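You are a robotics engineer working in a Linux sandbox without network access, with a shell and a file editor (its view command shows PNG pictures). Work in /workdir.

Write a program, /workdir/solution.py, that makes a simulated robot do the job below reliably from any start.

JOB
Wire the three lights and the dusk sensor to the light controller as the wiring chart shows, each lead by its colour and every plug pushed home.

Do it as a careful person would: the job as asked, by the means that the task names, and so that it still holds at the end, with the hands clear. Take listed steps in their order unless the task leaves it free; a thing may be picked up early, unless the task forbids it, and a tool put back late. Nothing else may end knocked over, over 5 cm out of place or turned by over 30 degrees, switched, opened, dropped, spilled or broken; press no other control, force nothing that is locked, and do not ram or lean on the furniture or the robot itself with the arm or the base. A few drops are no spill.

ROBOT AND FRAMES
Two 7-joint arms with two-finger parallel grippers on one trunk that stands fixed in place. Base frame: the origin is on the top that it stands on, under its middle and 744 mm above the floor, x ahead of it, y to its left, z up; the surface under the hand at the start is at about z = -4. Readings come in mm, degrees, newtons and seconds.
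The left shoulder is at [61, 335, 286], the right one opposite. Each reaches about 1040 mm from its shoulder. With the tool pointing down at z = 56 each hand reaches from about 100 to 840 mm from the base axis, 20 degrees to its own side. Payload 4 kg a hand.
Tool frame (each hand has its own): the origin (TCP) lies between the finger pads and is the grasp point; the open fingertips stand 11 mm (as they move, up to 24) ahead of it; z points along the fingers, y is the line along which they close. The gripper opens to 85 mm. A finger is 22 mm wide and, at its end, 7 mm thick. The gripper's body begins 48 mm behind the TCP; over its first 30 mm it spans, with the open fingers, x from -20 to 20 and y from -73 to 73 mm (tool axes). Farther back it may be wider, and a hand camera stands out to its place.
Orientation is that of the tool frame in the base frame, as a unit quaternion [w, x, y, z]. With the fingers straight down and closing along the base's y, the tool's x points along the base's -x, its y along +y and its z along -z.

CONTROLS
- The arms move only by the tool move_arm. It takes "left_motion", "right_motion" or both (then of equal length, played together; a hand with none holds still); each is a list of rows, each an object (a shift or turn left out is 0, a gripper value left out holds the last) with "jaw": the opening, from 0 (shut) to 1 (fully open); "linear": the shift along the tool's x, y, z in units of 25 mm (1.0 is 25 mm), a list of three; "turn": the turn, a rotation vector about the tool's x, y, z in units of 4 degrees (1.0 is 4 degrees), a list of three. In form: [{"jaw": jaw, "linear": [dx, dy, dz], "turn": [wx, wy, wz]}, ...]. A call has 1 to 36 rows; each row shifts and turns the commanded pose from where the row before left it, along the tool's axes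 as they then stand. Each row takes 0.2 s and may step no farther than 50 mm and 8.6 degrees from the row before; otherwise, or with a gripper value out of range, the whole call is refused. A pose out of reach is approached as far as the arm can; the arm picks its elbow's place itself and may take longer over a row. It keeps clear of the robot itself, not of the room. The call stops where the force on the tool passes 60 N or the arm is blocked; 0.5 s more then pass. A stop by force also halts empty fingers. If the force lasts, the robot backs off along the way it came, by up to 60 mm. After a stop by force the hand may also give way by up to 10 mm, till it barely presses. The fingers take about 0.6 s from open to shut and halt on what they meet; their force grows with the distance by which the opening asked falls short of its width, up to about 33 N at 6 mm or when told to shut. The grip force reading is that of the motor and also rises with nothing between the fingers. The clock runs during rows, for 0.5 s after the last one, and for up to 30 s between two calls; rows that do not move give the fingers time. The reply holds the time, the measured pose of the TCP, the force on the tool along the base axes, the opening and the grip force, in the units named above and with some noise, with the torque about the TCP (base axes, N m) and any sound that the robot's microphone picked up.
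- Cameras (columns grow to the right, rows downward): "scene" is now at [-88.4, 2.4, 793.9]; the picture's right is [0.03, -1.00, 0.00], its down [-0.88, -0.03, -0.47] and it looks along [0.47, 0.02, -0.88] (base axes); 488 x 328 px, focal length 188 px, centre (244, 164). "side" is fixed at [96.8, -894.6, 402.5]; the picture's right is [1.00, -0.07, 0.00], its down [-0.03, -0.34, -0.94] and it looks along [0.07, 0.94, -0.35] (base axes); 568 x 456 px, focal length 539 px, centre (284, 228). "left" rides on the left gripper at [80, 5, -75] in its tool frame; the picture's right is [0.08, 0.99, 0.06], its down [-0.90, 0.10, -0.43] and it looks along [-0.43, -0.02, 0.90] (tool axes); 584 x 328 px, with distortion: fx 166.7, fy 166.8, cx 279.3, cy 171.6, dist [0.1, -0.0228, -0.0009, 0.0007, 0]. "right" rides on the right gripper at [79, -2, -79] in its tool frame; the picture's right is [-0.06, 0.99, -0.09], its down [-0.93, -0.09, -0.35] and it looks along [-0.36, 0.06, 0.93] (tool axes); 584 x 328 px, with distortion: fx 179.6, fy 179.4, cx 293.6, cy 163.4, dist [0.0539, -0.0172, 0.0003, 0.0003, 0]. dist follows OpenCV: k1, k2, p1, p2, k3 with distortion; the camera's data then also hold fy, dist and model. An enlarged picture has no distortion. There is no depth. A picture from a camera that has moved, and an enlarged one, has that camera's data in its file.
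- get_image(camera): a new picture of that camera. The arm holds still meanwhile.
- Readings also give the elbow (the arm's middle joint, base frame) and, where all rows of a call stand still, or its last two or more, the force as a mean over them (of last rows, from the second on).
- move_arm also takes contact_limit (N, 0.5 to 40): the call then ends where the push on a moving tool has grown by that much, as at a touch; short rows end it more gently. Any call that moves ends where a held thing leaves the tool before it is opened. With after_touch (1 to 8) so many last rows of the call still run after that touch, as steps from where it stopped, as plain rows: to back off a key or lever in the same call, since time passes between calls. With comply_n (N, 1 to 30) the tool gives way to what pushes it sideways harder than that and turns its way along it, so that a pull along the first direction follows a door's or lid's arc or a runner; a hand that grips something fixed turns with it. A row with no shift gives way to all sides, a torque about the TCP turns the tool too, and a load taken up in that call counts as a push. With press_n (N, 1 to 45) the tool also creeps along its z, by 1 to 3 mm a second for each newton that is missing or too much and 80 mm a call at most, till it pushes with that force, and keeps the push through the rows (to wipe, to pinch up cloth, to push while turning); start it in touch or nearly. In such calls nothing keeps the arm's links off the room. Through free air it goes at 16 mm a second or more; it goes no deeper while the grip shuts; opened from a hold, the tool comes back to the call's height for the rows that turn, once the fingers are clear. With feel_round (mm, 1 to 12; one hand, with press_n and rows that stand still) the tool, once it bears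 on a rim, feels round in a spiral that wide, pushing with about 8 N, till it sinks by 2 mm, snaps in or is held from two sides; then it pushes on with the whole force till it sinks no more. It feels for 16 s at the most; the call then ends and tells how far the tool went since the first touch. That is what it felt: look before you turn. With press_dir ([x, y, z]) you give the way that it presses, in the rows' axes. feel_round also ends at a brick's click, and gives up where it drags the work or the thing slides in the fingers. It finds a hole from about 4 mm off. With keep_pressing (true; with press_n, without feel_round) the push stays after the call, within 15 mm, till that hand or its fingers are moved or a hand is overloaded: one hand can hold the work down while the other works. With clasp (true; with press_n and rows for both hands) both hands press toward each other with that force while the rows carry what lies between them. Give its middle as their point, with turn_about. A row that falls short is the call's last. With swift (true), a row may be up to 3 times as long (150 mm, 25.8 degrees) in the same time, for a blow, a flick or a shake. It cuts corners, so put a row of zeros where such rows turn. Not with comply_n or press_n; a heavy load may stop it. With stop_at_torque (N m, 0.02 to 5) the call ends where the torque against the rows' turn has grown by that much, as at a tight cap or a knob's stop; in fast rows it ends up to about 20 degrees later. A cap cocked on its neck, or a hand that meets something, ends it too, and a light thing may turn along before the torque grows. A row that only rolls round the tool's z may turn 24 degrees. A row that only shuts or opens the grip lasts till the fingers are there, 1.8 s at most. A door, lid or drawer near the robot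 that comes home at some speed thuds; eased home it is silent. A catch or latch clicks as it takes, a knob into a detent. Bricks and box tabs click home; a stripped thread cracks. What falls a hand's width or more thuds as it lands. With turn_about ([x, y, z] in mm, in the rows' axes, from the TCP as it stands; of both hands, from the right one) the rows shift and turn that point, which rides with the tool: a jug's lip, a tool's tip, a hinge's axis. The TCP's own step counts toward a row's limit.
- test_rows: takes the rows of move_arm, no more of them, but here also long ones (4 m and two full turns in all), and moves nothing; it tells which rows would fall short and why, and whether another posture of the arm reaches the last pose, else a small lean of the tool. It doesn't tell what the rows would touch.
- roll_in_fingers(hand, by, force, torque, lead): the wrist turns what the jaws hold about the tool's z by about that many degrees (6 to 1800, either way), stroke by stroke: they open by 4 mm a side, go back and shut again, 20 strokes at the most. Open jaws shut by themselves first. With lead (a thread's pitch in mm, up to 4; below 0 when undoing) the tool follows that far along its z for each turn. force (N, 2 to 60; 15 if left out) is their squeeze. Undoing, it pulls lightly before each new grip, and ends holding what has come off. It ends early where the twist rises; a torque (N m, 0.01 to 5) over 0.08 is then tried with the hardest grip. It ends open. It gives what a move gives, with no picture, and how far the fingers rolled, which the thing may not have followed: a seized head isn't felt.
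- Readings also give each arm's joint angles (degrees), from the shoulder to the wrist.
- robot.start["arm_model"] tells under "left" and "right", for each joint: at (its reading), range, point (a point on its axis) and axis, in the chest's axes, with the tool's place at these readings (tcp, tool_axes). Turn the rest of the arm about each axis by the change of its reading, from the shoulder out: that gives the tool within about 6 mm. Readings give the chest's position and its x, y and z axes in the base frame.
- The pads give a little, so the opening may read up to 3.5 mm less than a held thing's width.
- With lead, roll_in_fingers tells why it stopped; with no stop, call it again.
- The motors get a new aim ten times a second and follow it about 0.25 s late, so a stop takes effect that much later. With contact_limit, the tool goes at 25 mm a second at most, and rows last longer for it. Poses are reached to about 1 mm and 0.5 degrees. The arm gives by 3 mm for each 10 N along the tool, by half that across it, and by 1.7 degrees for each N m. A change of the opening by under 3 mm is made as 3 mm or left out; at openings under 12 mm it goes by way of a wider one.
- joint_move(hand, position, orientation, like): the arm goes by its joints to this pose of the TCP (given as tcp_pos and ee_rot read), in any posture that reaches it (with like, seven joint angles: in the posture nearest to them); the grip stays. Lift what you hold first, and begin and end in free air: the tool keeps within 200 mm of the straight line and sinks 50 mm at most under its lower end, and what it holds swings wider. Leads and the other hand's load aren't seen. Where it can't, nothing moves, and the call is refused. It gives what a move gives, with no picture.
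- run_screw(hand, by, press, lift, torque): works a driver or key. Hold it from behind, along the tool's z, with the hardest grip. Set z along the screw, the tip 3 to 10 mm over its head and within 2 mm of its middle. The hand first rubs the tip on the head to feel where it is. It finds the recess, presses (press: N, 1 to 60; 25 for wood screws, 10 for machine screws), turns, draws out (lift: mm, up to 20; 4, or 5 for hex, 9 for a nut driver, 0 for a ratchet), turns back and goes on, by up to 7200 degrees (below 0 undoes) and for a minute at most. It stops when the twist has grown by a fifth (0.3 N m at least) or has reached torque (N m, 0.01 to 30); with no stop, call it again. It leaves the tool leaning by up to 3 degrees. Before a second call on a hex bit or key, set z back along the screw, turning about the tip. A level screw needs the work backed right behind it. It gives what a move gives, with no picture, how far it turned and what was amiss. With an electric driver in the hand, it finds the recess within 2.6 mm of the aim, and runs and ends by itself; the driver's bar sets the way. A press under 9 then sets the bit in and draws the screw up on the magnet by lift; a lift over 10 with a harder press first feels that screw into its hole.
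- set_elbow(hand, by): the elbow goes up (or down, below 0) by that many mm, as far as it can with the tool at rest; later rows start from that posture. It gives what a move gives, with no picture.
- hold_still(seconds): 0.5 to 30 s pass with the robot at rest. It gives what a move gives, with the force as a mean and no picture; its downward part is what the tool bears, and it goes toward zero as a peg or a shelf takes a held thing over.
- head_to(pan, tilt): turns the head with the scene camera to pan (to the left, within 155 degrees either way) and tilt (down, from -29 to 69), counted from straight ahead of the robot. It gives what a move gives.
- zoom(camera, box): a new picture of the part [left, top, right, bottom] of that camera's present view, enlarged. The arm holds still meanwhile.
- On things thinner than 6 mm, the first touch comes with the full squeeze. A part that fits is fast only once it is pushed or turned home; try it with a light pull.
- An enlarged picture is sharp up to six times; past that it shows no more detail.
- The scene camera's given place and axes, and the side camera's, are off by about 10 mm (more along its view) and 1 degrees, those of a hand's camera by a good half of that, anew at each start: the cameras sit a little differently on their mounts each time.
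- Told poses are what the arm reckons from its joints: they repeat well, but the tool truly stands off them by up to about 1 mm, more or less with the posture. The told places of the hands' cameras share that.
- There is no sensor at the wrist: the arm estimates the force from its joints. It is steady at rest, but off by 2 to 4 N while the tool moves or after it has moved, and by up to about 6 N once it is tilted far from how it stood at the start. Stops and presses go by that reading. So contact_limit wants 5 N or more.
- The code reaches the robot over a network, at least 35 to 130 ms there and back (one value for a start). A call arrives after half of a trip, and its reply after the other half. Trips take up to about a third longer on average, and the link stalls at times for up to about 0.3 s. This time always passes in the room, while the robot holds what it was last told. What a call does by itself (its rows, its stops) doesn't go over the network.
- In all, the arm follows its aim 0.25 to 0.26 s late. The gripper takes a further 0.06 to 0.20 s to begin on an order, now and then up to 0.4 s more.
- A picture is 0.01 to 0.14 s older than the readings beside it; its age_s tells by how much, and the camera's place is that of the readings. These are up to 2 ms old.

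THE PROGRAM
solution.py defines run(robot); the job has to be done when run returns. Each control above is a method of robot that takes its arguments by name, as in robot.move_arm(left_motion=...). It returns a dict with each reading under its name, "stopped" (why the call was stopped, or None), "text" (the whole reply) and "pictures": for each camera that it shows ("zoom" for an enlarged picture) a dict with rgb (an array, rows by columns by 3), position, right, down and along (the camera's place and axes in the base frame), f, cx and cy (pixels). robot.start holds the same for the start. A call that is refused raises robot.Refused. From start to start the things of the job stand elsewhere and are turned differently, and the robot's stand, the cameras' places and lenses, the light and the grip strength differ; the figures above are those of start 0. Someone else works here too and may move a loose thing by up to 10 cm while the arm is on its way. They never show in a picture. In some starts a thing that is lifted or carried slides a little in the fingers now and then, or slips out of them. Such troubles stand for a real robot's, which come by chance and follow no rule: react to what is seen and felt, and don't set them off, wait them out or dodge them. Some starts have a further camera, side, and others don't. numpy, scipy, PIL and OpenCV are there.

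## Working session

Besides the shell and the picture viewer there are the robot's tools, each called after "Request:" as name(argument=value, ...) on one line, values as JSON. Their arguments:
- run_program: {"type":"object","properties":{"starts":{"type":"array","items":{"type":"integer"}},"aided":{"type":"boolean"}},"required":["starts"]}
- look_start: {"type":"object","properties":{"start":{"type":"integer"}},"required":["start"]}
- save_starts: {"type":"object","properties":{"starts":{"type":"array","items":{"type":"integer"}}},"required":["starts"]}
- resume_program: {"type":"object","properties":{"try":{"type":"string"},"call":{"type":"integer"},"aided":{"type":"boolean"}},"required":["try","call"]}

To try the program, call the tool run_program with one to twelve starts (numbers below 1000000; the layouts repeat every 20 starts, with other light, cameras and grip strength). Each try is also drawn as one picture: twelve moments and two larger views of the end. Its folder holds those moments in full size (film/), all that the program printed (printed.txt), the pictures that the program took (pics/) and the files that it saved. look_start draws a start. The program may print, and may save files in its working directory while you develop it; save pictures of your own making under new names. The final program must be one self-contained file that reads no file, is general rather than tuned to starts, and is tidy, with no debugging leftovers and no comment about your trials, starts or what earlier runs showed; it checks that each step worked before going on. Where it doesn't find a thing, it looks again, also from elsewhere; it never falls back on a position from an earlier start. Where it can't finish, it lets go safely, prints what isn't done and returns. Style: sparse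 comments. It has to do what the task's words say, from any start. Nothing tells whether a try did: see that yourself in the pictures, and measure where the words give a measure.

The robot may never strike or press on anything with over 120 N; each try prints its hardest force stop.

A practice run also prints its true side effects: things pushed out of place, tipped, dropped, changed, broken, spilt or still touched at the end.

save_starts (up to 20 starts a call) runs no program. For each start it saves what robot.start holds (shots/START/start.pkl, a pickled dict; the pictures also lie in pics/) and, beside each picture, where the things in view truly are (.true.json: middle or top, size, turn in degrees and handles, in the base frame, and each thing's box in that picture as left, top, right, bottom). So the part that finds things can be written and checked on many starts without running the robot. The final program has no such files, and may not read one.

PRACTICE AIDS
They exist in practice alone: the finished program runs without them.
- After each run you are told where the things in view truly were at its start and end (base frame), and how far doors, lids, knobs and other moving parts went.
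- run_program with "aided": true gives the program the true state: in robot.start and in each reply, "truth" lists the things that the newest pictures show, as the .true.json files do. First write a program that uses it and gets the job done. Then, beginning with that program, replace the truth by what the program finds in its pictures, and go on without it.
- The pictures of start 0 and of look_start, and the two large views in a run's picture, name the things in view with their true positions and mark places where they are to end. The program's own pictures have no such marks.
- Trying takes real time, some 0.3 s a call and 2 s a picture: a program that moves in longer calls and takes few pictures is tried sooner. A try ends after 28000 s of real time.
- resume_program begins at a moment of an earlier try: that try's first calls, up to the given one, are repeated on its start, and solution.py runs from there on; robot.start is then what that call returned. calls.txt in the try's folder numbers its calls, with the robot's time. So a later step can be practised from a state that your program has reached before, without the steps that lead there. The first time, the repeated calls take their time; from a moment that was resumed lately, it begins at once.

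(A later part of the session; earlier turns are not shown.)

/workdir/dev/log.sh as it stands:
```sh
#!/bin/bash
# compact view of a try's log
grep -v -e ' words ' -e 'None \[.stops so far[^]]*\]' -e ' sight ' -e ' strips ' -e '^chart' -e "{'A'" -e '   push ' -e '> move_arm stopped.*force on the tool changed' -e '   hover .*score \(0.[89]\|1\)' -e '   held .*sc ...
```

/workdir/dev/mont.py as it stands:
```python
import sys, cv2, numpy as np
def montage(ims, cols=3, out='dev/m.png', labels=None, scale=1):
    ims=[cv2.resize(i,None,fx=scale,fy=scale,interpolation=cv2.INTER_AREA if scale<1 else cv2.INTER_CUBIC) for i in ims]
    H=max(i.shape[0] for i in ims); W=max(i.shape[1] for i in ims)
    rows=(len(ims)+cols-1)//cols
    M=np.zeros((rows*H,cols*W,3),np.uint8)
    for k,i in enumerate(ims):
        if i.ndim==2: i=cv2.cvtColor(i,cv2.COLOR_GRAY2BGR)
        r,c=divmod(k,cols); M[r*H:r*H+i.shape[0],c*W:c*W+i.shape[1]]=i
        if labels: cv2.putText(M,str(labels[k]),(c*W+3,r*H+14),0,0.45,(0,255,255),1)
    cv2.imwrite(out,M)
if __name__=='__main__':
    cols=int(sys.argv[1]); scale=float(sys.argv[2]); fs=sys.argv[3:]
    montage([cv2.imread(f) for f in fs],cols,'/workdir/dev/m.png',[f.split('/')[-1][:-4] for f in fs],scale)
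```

View /workdir/dev/m.png

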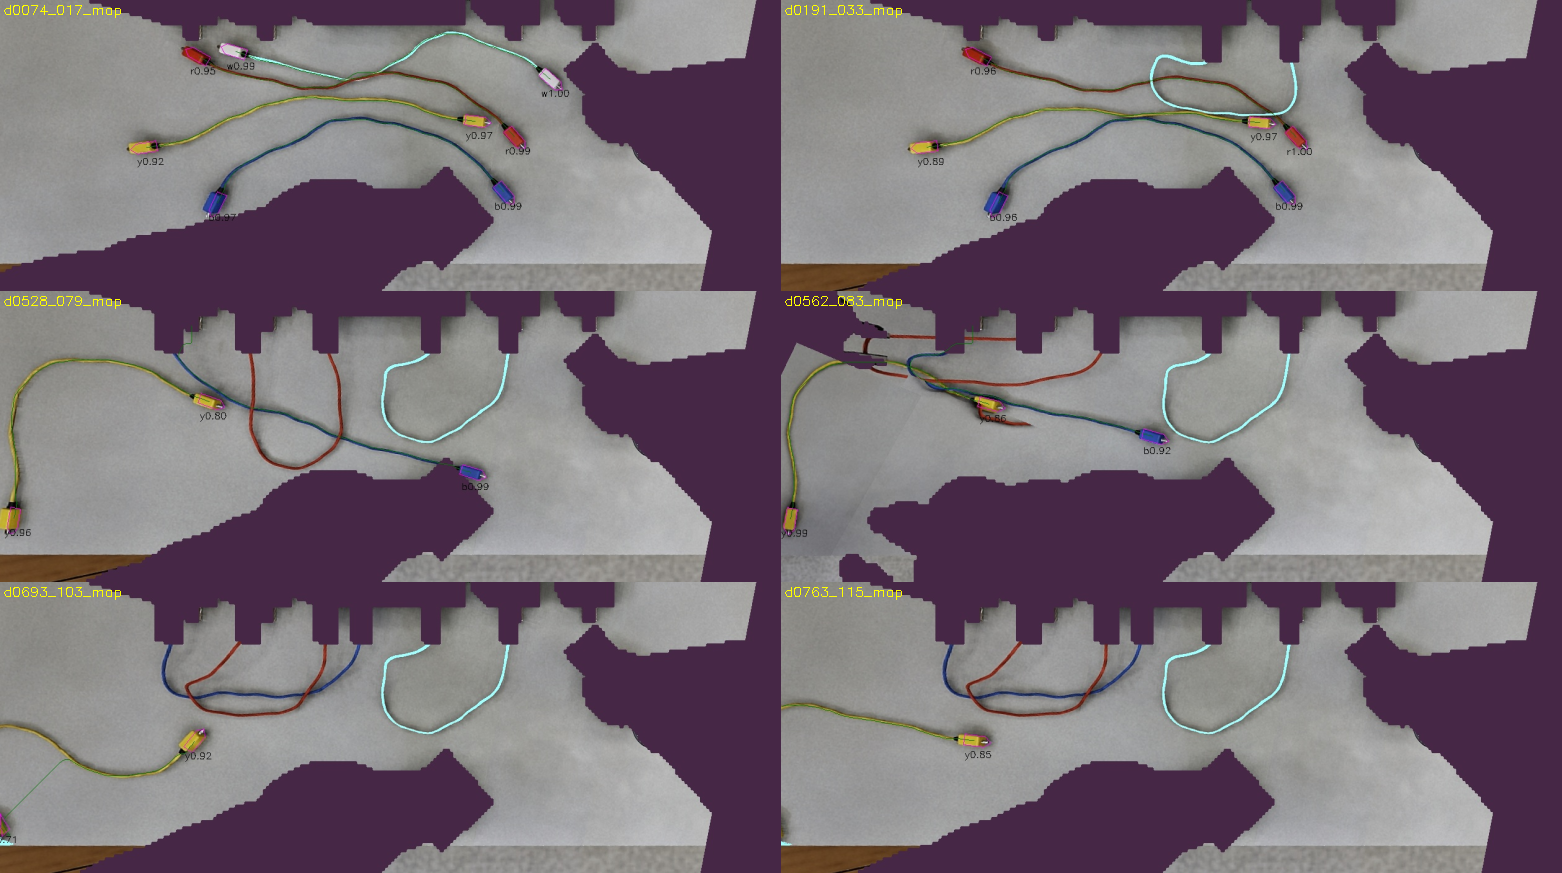

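View /workdir/runs/016_start227/film.png

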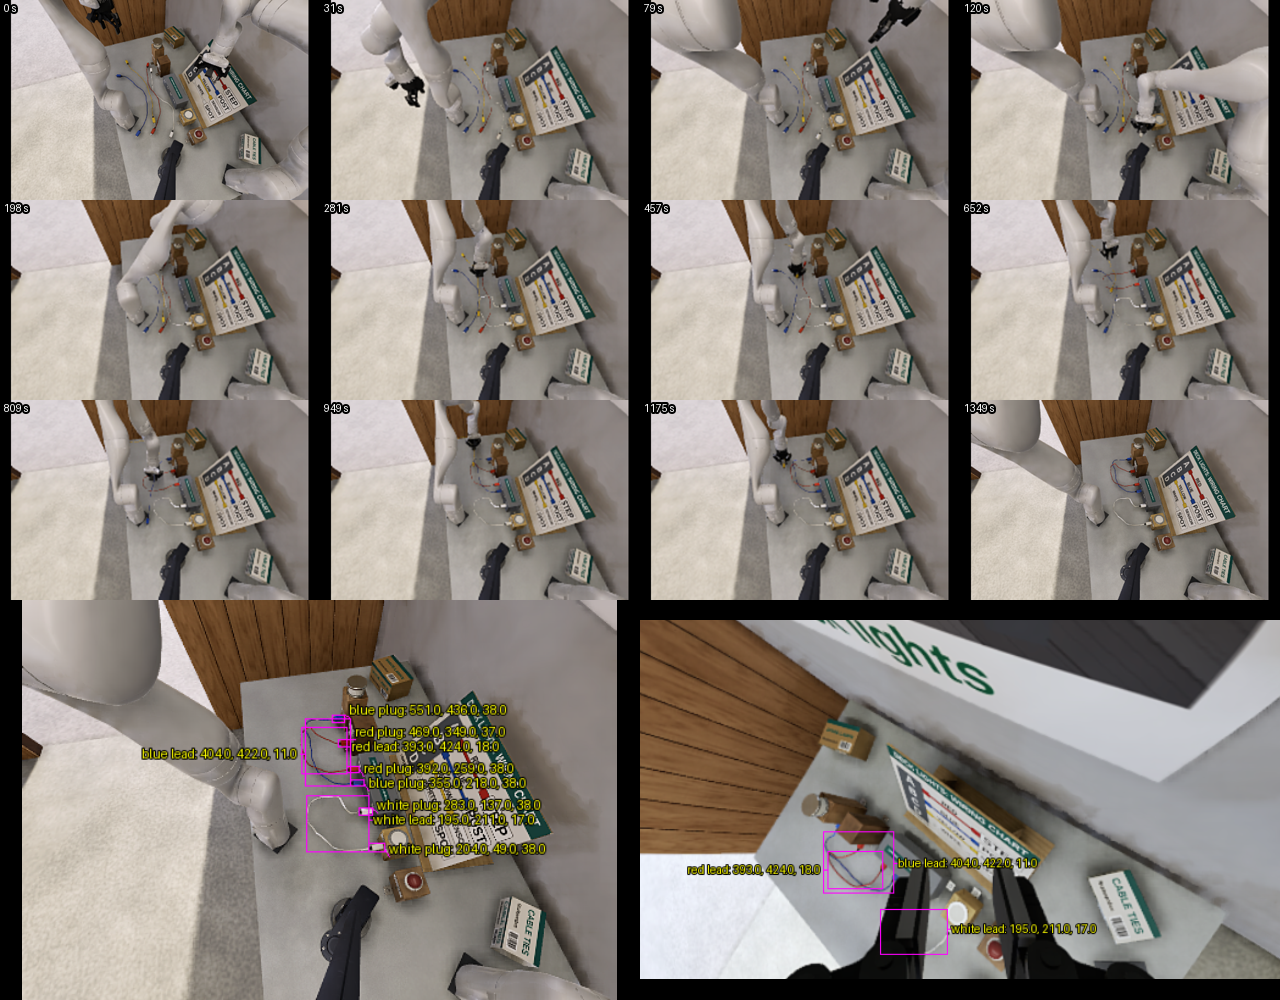

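```bash
cd /workdir && sed -i 's/-e . is in . /-e " is in " -e "beside 0" -e " refused " /' dev/log.sh && bash dev/log.sh 016_start235 150 | grep -v "cord grip [23]"; echo; bash dev/log.sh 016_start231 150 | grep -v "cord grip [23]"
```

```text
the left arm finds no free way
the left hand finds no place to look from
[58 94s] table -1.22 width 15.69 [-1.5, -1.5, -1.5, -1.5, -1.5, -1.5, -1.5, -1.5]
[66 98s] try yellow SENSOR plug r t4 l-8 r-7 c139 n15 h215
[89 139s]   held yellow score -0.0 fill 0.0 w 15.69 [-0. -0. -0.] [ 0. -0.  0.] true (array([ 0.3,  0.2, -2.2]), 15.2, 89, 90)
[89 139s]   held yellow score 0.02 fill 0.0 w 15.69 [-0.  -0.  -0.1] [ 0. -0.  0.] true (array([ 0.2,  0.2, -2.3]), 15.2, 89, 90)
the yellow plug sits badly in the fingers
[112 164s] try red A plug r t25 l8 r-8 c139 n13 h131
there is no room for the fingers
[123 176s] draw yellow SENSOR at 0 P [-152. -261.] > [-141. -152.] swing -40 worth -26 to [-141. -152.] then 168 r t15 l0 r0 c34 n8 h55 6
[146 219s] try yellow SENSOR plug r t4 l-8 r-7 c200 n10 h115
[149 226s]   beside 1 2.86
[162 248s]   held yellow score 0.03 fill 0.0 w 15.22 [0.  0.1 0. ] [-0.  0. -0.] true (array([ 0.4, -0.4, -0.3]), 15.2, 85, 90)
[162 248s]   held yellow score 0.02 fill 0.0 w 15.22 [0.9 0.5 0.6] [-0.4  0.3 -0. ] true (array([1.3, 0. , 0.3]), 15.2, 85, 90)
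the yellow plug sits badly in the fingers
[179 268s] draw yellow SENSOR at 82 C [-200. -182.] > [-259. -190.] swing 24 worth 22 to [-177. -187.] then 169 r t0 l-6 r0 c53 n7 h54 3
[189 297s]   cord grip 1.9 [-1.5 -2.9 -2.2] 1.72
[203 314s] draw yellow SENSOR at 69 C [-248. -216.] > [-300. -246.] swing 19 worth 47 to [-234. -223.] then 198 r t0 l0 r0 c72 n7 h52 1
[227 359s] draw yellow SENSOR at 0 P [-234. -228.] > [-298. -318.] swing 40 worth 62 to [-298. -318.] then 197 r t0 l0 r0 c43 n8 h53 1
the yellow plug was not gripped well
[248 399s] draw yellow SENSOR at 68 C [-299. -252.] > [-327. -305.] swing 34 worth 25 to [-272. -264.] then 200 r t0 l0 r0 c59 n8 h52 3
[249 413s]   hop off right [ 85.1  -5.6   7.3 124.3  -9.4  53.3 -70.8] [ 76.7  -5.4  -0.2 124.  -10.5  53.5 -69.1] [0.5 0.6 0.5]
[274 448s] draw red A at 213 C [-62.  99.] > [-248.  359.] swing 24 worth 50 to [-142.  174.] then 37 l t0 l-6 r0 c46 n12 h54 7
[302 502s] try red A plug l t25 l0 r-30 c48 n9 h81
[304 513s]   beside 1 4.65
[326 541s]   pushed 34.43 short -1.14 snap 1 off [-0.3  0.1]
[337 553s] try red STEP plug l t25 l0 r0 c24 n13 h88
[366 599s]   pushed 33.79 short 1.49 snap 1 off [0.3 1. ]
[377 609s] try white SPOT plug r t25 l0 r0 c32 n11 h88
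[405 648s]   pushed 26.44 short 1.38 snap 1 off [0.1 0.7]
[416 656s] try white D plug l t14 l0 r-45 c90 n14 h77
[446 704s]   pushed 35.3 short 0.42 snap 1 off [1.  0.1]
[457 716s] try blue POST draw -
[457 716s] draw blue B at 56 C [-244. -330.] > [-270. -276.] swing 32 worth -22 to [-272. -332.] then 70 r t0 l-6 r0 c52 n8 h54 4
[482 751s] draw blue POST at 0 P [-229.   97.] > [-198.  203.] swing 0 worth 30 to [-198.  203.] then 52 r t30 l0 r0 c72 n8 h55 1
[485 766s]   beside 1 2.74
[505 795s] try blue POST plug l t25 l8 r-8 c113 n14 h109
[536 842s]   pushed 33.99 short 1.38 snap 1 off [0.4 0.8]
[548 856s] try blue B plug r t14 l-8 r23 c110 n12 h89
[551 864s]   beside 1 0.96
[581 904s]   pushed 35.98 short -0.36 snap 1 off [-0.8 -0.8]
[585 910s]   > joint_move stopped (right hand): the arm was blocked; the commanded pose is now the measured one ['stops so far: 1', 'stopped (right ha
[585 910s]   hop off right [43.3 14.2 -4.2 74.5 18.1 69.5 35.7] [53.  37.4 -6.9 82.  16.7 57.5 33.1] [ -83.4  105.8 -262.7]
the right arm was stopped: stopped (right hand): the arm was blocked; the commanded pose is now the measured one
[592 914s]   > joint_move stopped (right hand): the arm was blocked; the commanded pose is now the measured one ['stops so far: 2', 'stopped (right ha
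[592 914s]   hop off right [ 20.  -15.   -0.   60.   -0.   95.   33.1] [ 45.1  33.7 -10.1  76.4   6.9  66.8  30.9] [  51.8  313.1 -454.7]
the right arm was stopped: stopped (right hand): the arm was blocked; the commanded pose is now the measured one
[592 914s] try yellow SENSOR plug r t4F l-8 r-7 c289 n16 h232
[614 960s]   held yellow score 0.68 fill 0.8 w 15.75 [-0.  -0.4  0.2] [-1.4  1.3  0.3] true (array([-0.9, -0.3, -1.3]), 15.2, 92, 91)
[614 960s]   hole 0.02 [ 0.  -2.3 -1.5]
[624 970s]   pushed 31.14 short 0.05 snap 1 off [-0.4 -1.2]
[635 980s] draw yellow C at 120 C [-191.   36.] > [-114. -116.] swing 14 worth 49 to [-137.    3.] then 53 r t0 l0 r0 c48 n9 h52 1
[661 1021s] try yellow C plug r t14 l0 r0 c70 n11 h88
[690 1062s]   pushed 26.11 short 1.2 snap 1 off [0.  1.4]
the plug in STEP is not home
the plug in POST is not home
the plug in B is not home
[708 1071s] try red STEP plug l t25 l-8 r8 c98 n7 h90
[711 1084s]   hover red score 0.02 fill 0.0 w 15.19 [ 0.  -0.1  0. ] [-0.   0.  -0.4] true (array([  2.2,  28. , -29.7]), 15.2, 88, 90)
the red plug is not where it was
[719 1088s] draw red STEP at 70 C [-77. 223.] > [-187.  227.] swing -27 worth 115 to [-117.  228.] then 35 l t0F l-0 r0 c18 n8 h52 2
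the red cord is not where it was
[730 1100s] draw red STEP at 147 C [-149.  198.] > [-259.  197.] swing 7 worth 136 to [-113.  219.] then 47 l t0 l0 r0 c41 n8 h52 1
the red cord is not where it was
[741 1118s] draw red STEP at 109 C [-113.  206.] > [-222.  222.] swing -18 worth 149 to [-112.  228.] then 38 l t0 l0 r0 c18 n8 h52 3
the red cord is not where it was
[752 1130s] draw red STEP at 361 C [-224.   67.] > [-148.  -13.] swing -38 worth 114 to [-107.  209.] then 86 r t0 l6 r-0 c69 n8 h54 2
[777 1169s] draw red STEP at 215 C [-215.  185.] > [-325.  187.] swing -25 worth 54 to [-113.  206.] then 79 l t0 l6 r-0 c35 n8 h54 15
the red cord is not where it was
[788 1186s] draw blue B at 104 C [-113.   48.] > [-213.    2.] swing 19 worth 85 to [-111.   29.] then 66 r t0 l0 r0 c86 n8 h52 2
the blue cord is not where it was
[801 1203s] draw red STEP at 361 C [-215.   64.] > [-129.   -5.] swing -40 worth 126 to [-107.  208.] then 86 r t0 l0 r0 c80 n8 h52 2
[826 1245s] draw blue B at 80 C [-89.  48.] > [-184.   -7.] swing 16 worth 71 to [-107.   16.] then 76 r t0 l0 r0 c63 n8 h52 17
the blue cord is not where it was
[839 1266s] draw red STEP at 350 C [-215.   63.] > [-107.   44.] swing 5 worth 112 to [-89. 215.] then 85 r t0 l0 r0 c82 n8 h52 5
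[864 1306s] draw blue B at 345 C [-179.  231.] > [-73. 261.] swing -35 worth 71 to [-95.  45.] then 81 l t0 l0 r0 c29 n8 h52 39
[887 1354s] draw blue B at 398 C [-121.  285.] > [-196.  365.] swing 12 worth 110 to [-98.  46.] then 78 l t0 l0 r0 c31 n8 h52 24
the left hand was stopped: stopped in row 2 (left hand): the force on the tool changed by as much as was asked; the commanded pose now lies on the row
[908 1398s] draw blue B at 183 C [-152.  123.] > [-237.  270.] swing 32 worth 139 to [-139.  115.] then 71 l t0 l6 r-0 c25 n9 h54 6
the left hand was stopped: stopped in row 3 (left hand): the force on the tool changed by as much as was asked; the commanded pose now lies on the row
[928 1427s] draw blue B at 147 C [-146.   95.] > [-212.  252.] swing -16 worth 150 to [-124.  133.] then 64 l t0 l6 r-0 c31 n9 h54 5
the left hand was stopped: stopped in row 2 (left hand): the force on the tool changed by as much as was asked; the commanded pose now lies on the row
[948 1456s] draw blue B at 205 C [-156.  150.] > [-108.  313.] swing 12 worth 140 to [-120.  108.] then 50 l t0 l0 r0 c30 n9 h52 13
[957 1476s]   cord grip 0.0 [ 0.3 -0.1  0.1] 3.62
the blue cord was not gripped well
[967 1485s] draw blue B at 307 C [-103.  240.] > [-115.  410.] swing 19 worth 121 to [-154.  108.] then 78 l t0 l0 r0 c24 n9 h52 15
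[976 1504s]   cord grip 1.9 [ 0.5  0.4 -1.2] 0.52
the left hand was stopped: stopped in row 3 (left hand): the force on the tool changed by as much as was asked; the commanded pose now lies on the row
[988 1518s] draw red STEP at 126 C [-125.  187.] > [-221.  241.] swing -35 worth 147 to [-95. 232.] then 33 l t0 l0 r0 c21 n8 h52 3
the red cord is not where it was
[999 1531s] draw blue B at 139 C [-131.  108.] > [-271.  205.] swing 1 worth 133 to [-155.  129.] then 100 l t0 l6 r-0 c31 n9 h54 4
[1008 1548s]   cord grip 1.9 [ 0.4 -0.5 -0.3] 1.62
the left hand was stopped: stopped in row 2 (left hand): the force on the tool changed by as much as was asked; the commanded pose now lies on the row
[1019 1559s] draw red STEP at 326 C [-191.   45.] > [-148.    4.] swing -15 worth 100 to [-65. 224.] then 48 r t0 l0 r0 c62 n7 h52 9
[1043 1596s] draw red STEP at 276 C [-210.   78.] > [-230.   21.] swing -33 worth 72 to [-65. 224.] then 82 r t0 l-6 r0 c85 n8 h54 8
[1055 1618s]   ease right off [3.4 0.1 0.8] 0.65 F [ 3.  -2.4  1.2] q [ 71.4  66.2  -2.4  41.2  -3.2  69.5 -27.7] plan None
[1056 1619s]   ease right off [12.5 -1.1  2. ] 1.3 F [11.5 -3.8 -1.9] q [ 73.4  62.7   0.4  48.7  -4.4  64.4 -39.3] plan None
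the right hand is held back
not done: no plug in B, POST, STEP

[39 70s]   hop off right [28.4 -0.7 -8.9 93.1 32.8 68.5 65.1] [37.8 -1.1  0.6 93.3 32.7 68.5 65.4] [-0.  -0.5  0.5]
[56 92s] table -7.64 width 15.81 [-8.0, -8.0, -8.0, -8.0, -8.0, -8.0, -8.0, -8.0]
[73 107s] draw yellow SENSOR at 0 P [-181. -192.] > [ -94. -259.] swing 40 worth -17 to [ -94. -259.] then 165 l t15 l-16 r0 c115 n8 h52 3
[110 177s] try yellow SENSOR plug l t14F l-8 r-22 c209 n11 h78
[127 201s]   hole 0.01 [ 0.   1.8 -0.5]
[139 213s]   pushed 22.72 short -0.99 snap 1 off [-0.5  1. ]
[161 236s] try yellow C plug l t14 l0 r0 c42 n12 h83
[196 285s]   > move_arm stopped in row 2 (left hand): the arm was blocked; the commanded pose is now the measured one ['stops so far: 1', 'stopped in 
[197 288s]   > move_arm stopped in row 12 (left hand): the arm was blocked; the commanded pose is now the measured one ['stops so far: 2', 'stopped in
[197 288s]   pushed 35.3 short -0.44 snap 1 off [-0.3  2.7]
[221 311s] try white SPOT plug l t34 l-8 r-37 c160 n11 h75
[223 318s]   hop off left [ 83.2   5.   14.9 104.5  73.3  13.7  76.3] [ 75.1   5.1   6.2 104.5  75.8  14.4  74.2] [-0.2 -0.1 -0.3]
[225 321s]   hover white score 0.77 fill 1.0 w 15.61 [ 2.8  0.6 -0.4] [-1.8  9.8 -0.9] true (array([-0.4,  0.4,  0.4]), 15.5, 90, 100)
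[225 321s]   beside 1 0.96
[239 346s]   hole 0.35 [ 0.   1.2 -0.6]
[253 361s]   > move_arm stopped in row 2 (left hand): the arm was blocked; the commanded pose is now the measured one ['stops so far: 3', 'stopped in 
[254 364s]   pushed 27.31 short -3.31 snap 1 off [ 0.3 -1.1]
[279 393s] try white D plug l t25 l0 r-15 c36 n13 h82
[311 441s]   pushed 29.45 short 0.46 snap 1 off [0.6 1. ]
[331 461s] try red STEP plug r t34 l0 r0 c55 n11 h86
[363 514s]   pushed 25.97 short 0.77 snap 1 off [-0.3  0.6]
[387 539s] draw red A at 304 C [-119.   65.] > [-126.  385.] swing -49 worth -184 to [-62.  88.] then 260 r t0 l6 r-0 c42 n12 h47 50
[388 556s]   hop off right [18.2  1.8  6.8 95.1 -2.2 66.4 -5.4] [ 7.6  2.2 -4.3 94.7 -1.5 66.5 -6.2] [-0.4 -0.  -0.5]
[397 571s]   cord grip 1.6 [-0.2 -0.1 -1.2] 1.64
[405 590s]   ease right off [ 4.  -5.8 -1.8] 0.94 F [ 4.4 -8.5 -2.4] q [  87.7   51.    20.7   81.   -24.7   57.  -130.8] plan None
[430 620s] try red A plug l t25 l0 r0 c53 n11 h84
[458 656s]   pushed 29.3 short 0.89 snap 1 off [0.1 0.7]
[483 680s] draw blue POST at 57 C [-254.   96.] > [-133.  -23.] swing 47 worth 15 to [-165.   25.] then 58 l t0F l-0 r0 c24 n9 h46 21
[519 730s] try blue POST plug l t25 l0 r30 c72 n13 h87
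[522 735s]   hover blue score 0.64 fill 0.63 w 17.01 [-1.2  3.7  0. ] [-0.6  0.1 -2.7] true (array([13.1,  2.4, -6.1]), 15.5, 66, 90)
the blue plug was not gripped well
[554 770s] draw blue POST at 523 P [-198. -406.] > [-231. -456.] swing -6 worth -143 to [-89. -12.] then 260 r t-15 l0 r0 c29 n7 h48 2
[590 816s] draw blue POST at 125 C [-134.  -73.] > [-155.  166.] swing -70 worth 94 to [-103.   52.] then 35 l t0 l0 r0 c40 n11 h46 1
[600 834s]   cord grip 1.6 [-0.9 -0.9  0.5] 0.54
[627 870s] draw blue POST at 258 C [-231.   99.] > [-218.   41.] swing 3 worth 106 to [-77. 137.] then 38 l t0F l-6 r0 c19 n7 h47 22
[637 890s]   cord grip 1.2 [ 0.3 -1.6  0.5] 1.84
[661 918s] try blue POST plug l t34 l-8 r38 c97 n11 h176
[686 958s]   pushed 21.5 short 1.49 snap 1 off [-0.1  0.9]
[707 981s] draw blue B at 158 C [-186.    6.] > [-157.  174.] swing 0 worth 42 to [-184.   18.] then 35 l t0 l6 r-0 c21 n9 h47 1
[737 1019s] try blue B plug l t25 l0 r0 c44 n12 h83
[768 1064s]   pushed 25.93 short 1.44 snap 1 off [0.2 1.3]
done: all eight plugs are home
```

```bash
cd /workdir && R=runs/016_start235; grep -e " seat " -e "not home" $R/log.txt | cut -c1-170; python3 dev/mont.py 4 0.66 $(ls $R/*held.jpg | head -3 | sed -n '1p;3p') $R/d0614*held.jpg $(ls $R/*seat.jpg) runs/016_start231/d0127*held.jpg
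```

```text
[695 1071s]   seat red score 0.99 fill 1.0 w 15.3 [-3.1  5.5  0.1] [-0.2 -0.  -0.1] true (array([-3.3,  5.4, -0.2]), 15.2, 90, 90)
[696 1071s]   seat red score 0.97 fill 1.0 w 15.14 [-6.1  4.8  0. ] [-0.   0.2 -0.5] true (array([-4.7,  4.9, -0.4]), 15.2, 88, 90)
the plug in STEP is not home
[697 1071s]   seat white score 0.95 fill 1.0 w 15.34 [-2.9  2.   0. ] [-0.3  0.1 -1.4] true (array([-2.2,  1.2,  0.3]), 15.2, 89, 90)
[698 1071s]   seat white score 0.96 fill 1.0 w 15.45 [-2.6  5.4  0.2] [-0.5  0.3 -0.4] true (array([-2. ,  5.6,  0.1]), 15.2, 89, 90)
[699 1071s]   seat blue score 0.99 fill 1.0 w 15.17 [-6.7  5.7  0.1] [ 0.1 -0.2  0. ] true (array([-6.1,  6.5, -0.2]), 15.2, 90, 90)
the plug in POST is not home
[700 1071s]   seat blue score 0.98 fill 1.0 w 15.18 [-5.5  3.1  0. ] [ 0.9 -0.1  0.1] true (array([-4.4,  3.1, -0.2]), 15.2, 88, 90)
the plug in B is not home
[701 1071s]   seat yellow score 0.91 fill 1.0 w 15.34 [ 0.2 -0.1 -0. ] [-1.3 -0.1  0.7] true (array([-0.1,  0.3, -0.7]), 15.2, 88, 90)
[702 1071s]   seat yellow score 0.92 fill 0.8 w 15.29 [-3.3  2.5  0. ] [ 0.6 -0.1 -0. ] true (array([-3.6,  2.7,  0.1]), 15.2, 89, 90)
```

View /workdir/dev/m.png

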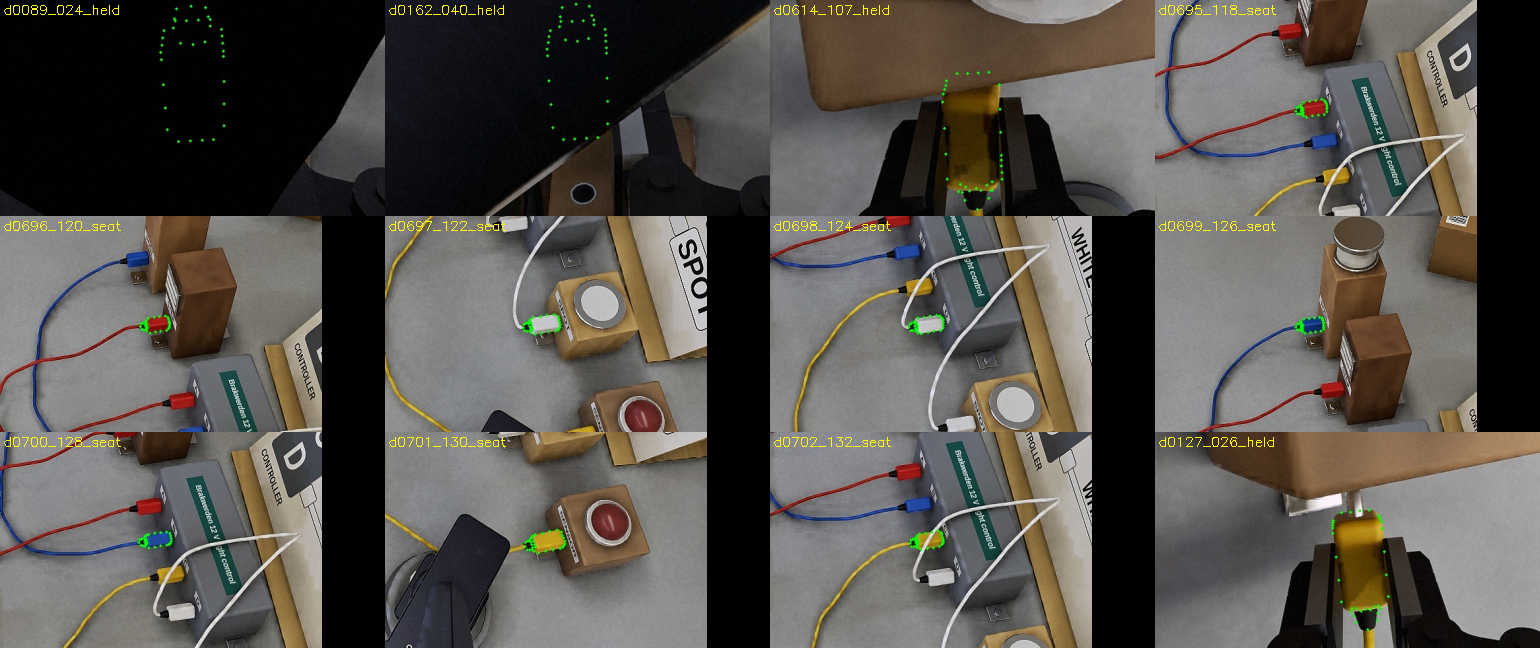

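View /workdir/runs/016_start231/film.png

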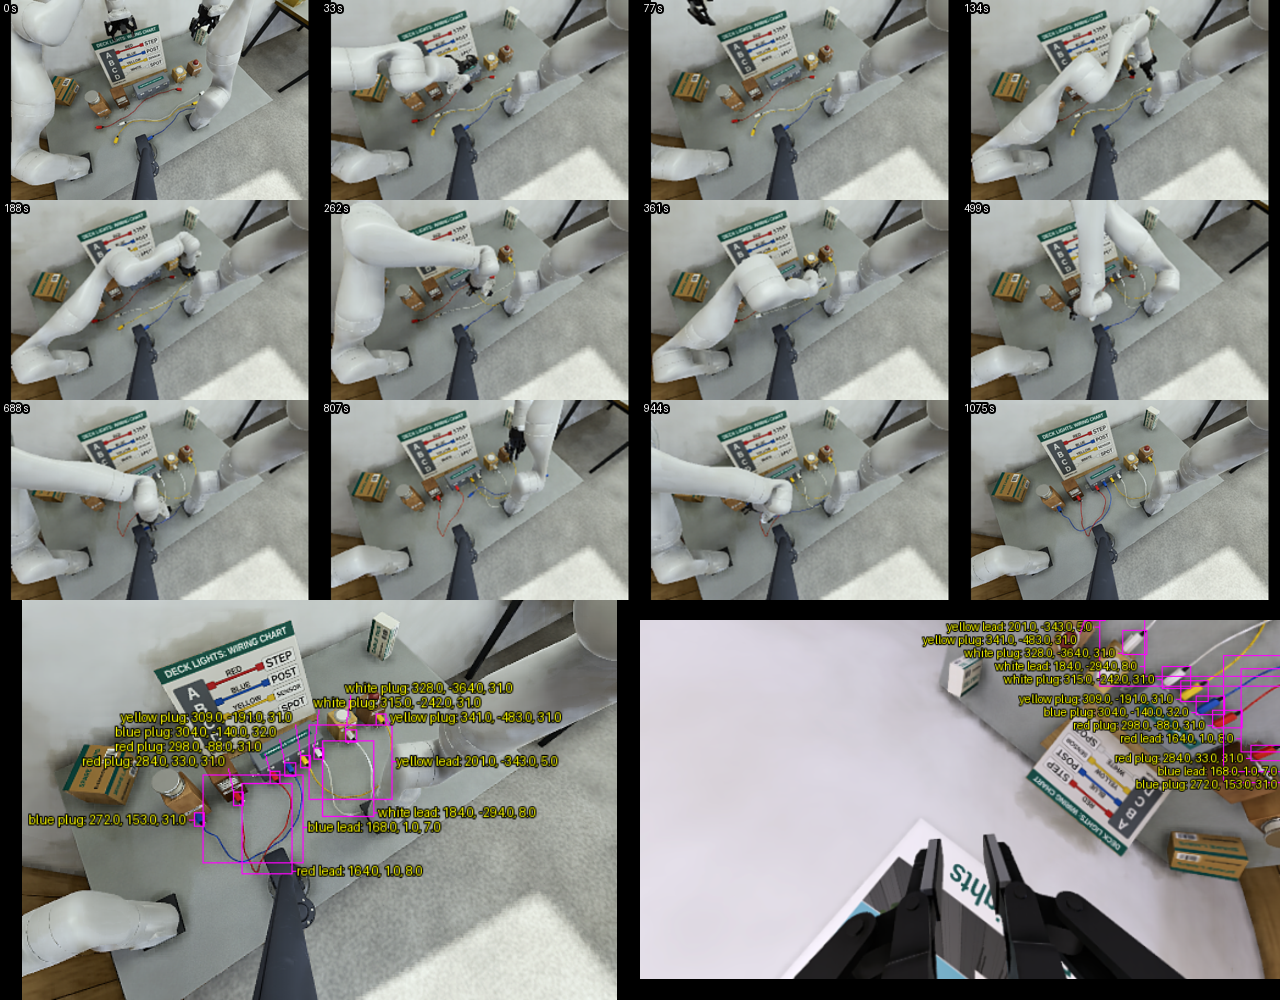

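```bash
cd /workdir && grep -e " sight " -e " bench " -e "{'A'" runs/016_start235/log.txt | cut -c1-420; L=""; for s in 229 231 235 234 236 225 238 233 221; do L="$L $(ls runs/016_start$s/pics/*.png | tail -1)"; done; echo $L; python3 dev/mont.py 3 1.05 $L
```

```text
[11 8s] sight scene 260 []
[12 8s] sight scene 0 []
[13 8s] sight scene -260 ['SENSOR']
[15 13s] sight left 260 ['STEP', 'POST']
[17 17s] sight left 0 ['D', 'B', 'C', 'A']
[19 20s] sight left 0 ['A', 'B', 'C', 'D']
[21 24s] sight left 0 ['D', 'A', 'B', 'C']
[25 38s] sight right -260 ['SENSOR', 'SPOT']
[27 41s] sight right 0 ['C', 'D', 'A', 'B']
[29 44s] sight right 0 ['A', 'B', 'C', 'D']
[31 48s] sight right 0 ['A', 'B', 'C', 'D']
[33 52s] sight right 260 ['POST', 'STEP']
[37 61s] sight left 260 ['POST', 'STEP']
[39 63s] sight left 0 ['A', 'B', 'C', 'D']
[41 66s] sight left 0 ['B', 'C', 'D', 'A']
[43 69s] sight left 0 ['B', 'D', 'A', 'C']
[45 73s] sight left -260 ['SPOT', 'SENSOR']
[46 76s] bench [351.8 152.2  -4. ] -45.6 {'left': array([-1.5, -1.3,  4.2, -0.2, -0.1, -0.6]), 'right': array([-1.4,  4.6,  2.9,  0.3, -0.6, -0.5]), 'scene': array([  1.4,   5.8, -10.3,   0.6,  -0.2,  -0.1])}
[46 76s] {'A': (array([75.4, 40.5]), 'lllrrrlll'), 'B': (array([25.1, 40.5]), 'lllrrrlll'), 'C': (array([-25.2,  40.5]), 'lllrrrlll'), 'D': (array([-75.4,  40.5]), 'lllrrrlll'), 'POST': (array([320.2,  40. ]), 'lrl'), 'SENSOR': (array([-320.2,   40.3]), 'srl'), 'SPOT': (array([-199.9,   40.2]), 'rl'), 'STEP': (array([199.7,  40. ]), 'lrl')}
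runs/016_start229/pics/991_zoom.png runs/016_start231/pics/839_zoom.png runs/016_start235/pics/993_zoom.png runs/016_start234/pics/865_zoom.png runs/016_start236/pics/811_zoom.png runs/016_start225/pics/989_zoom.png runs/016_start238/pics/803_zoom.png runs/016_start233/pics/917_zoom.png runs/016_start221/pics/986_zoom.png
```

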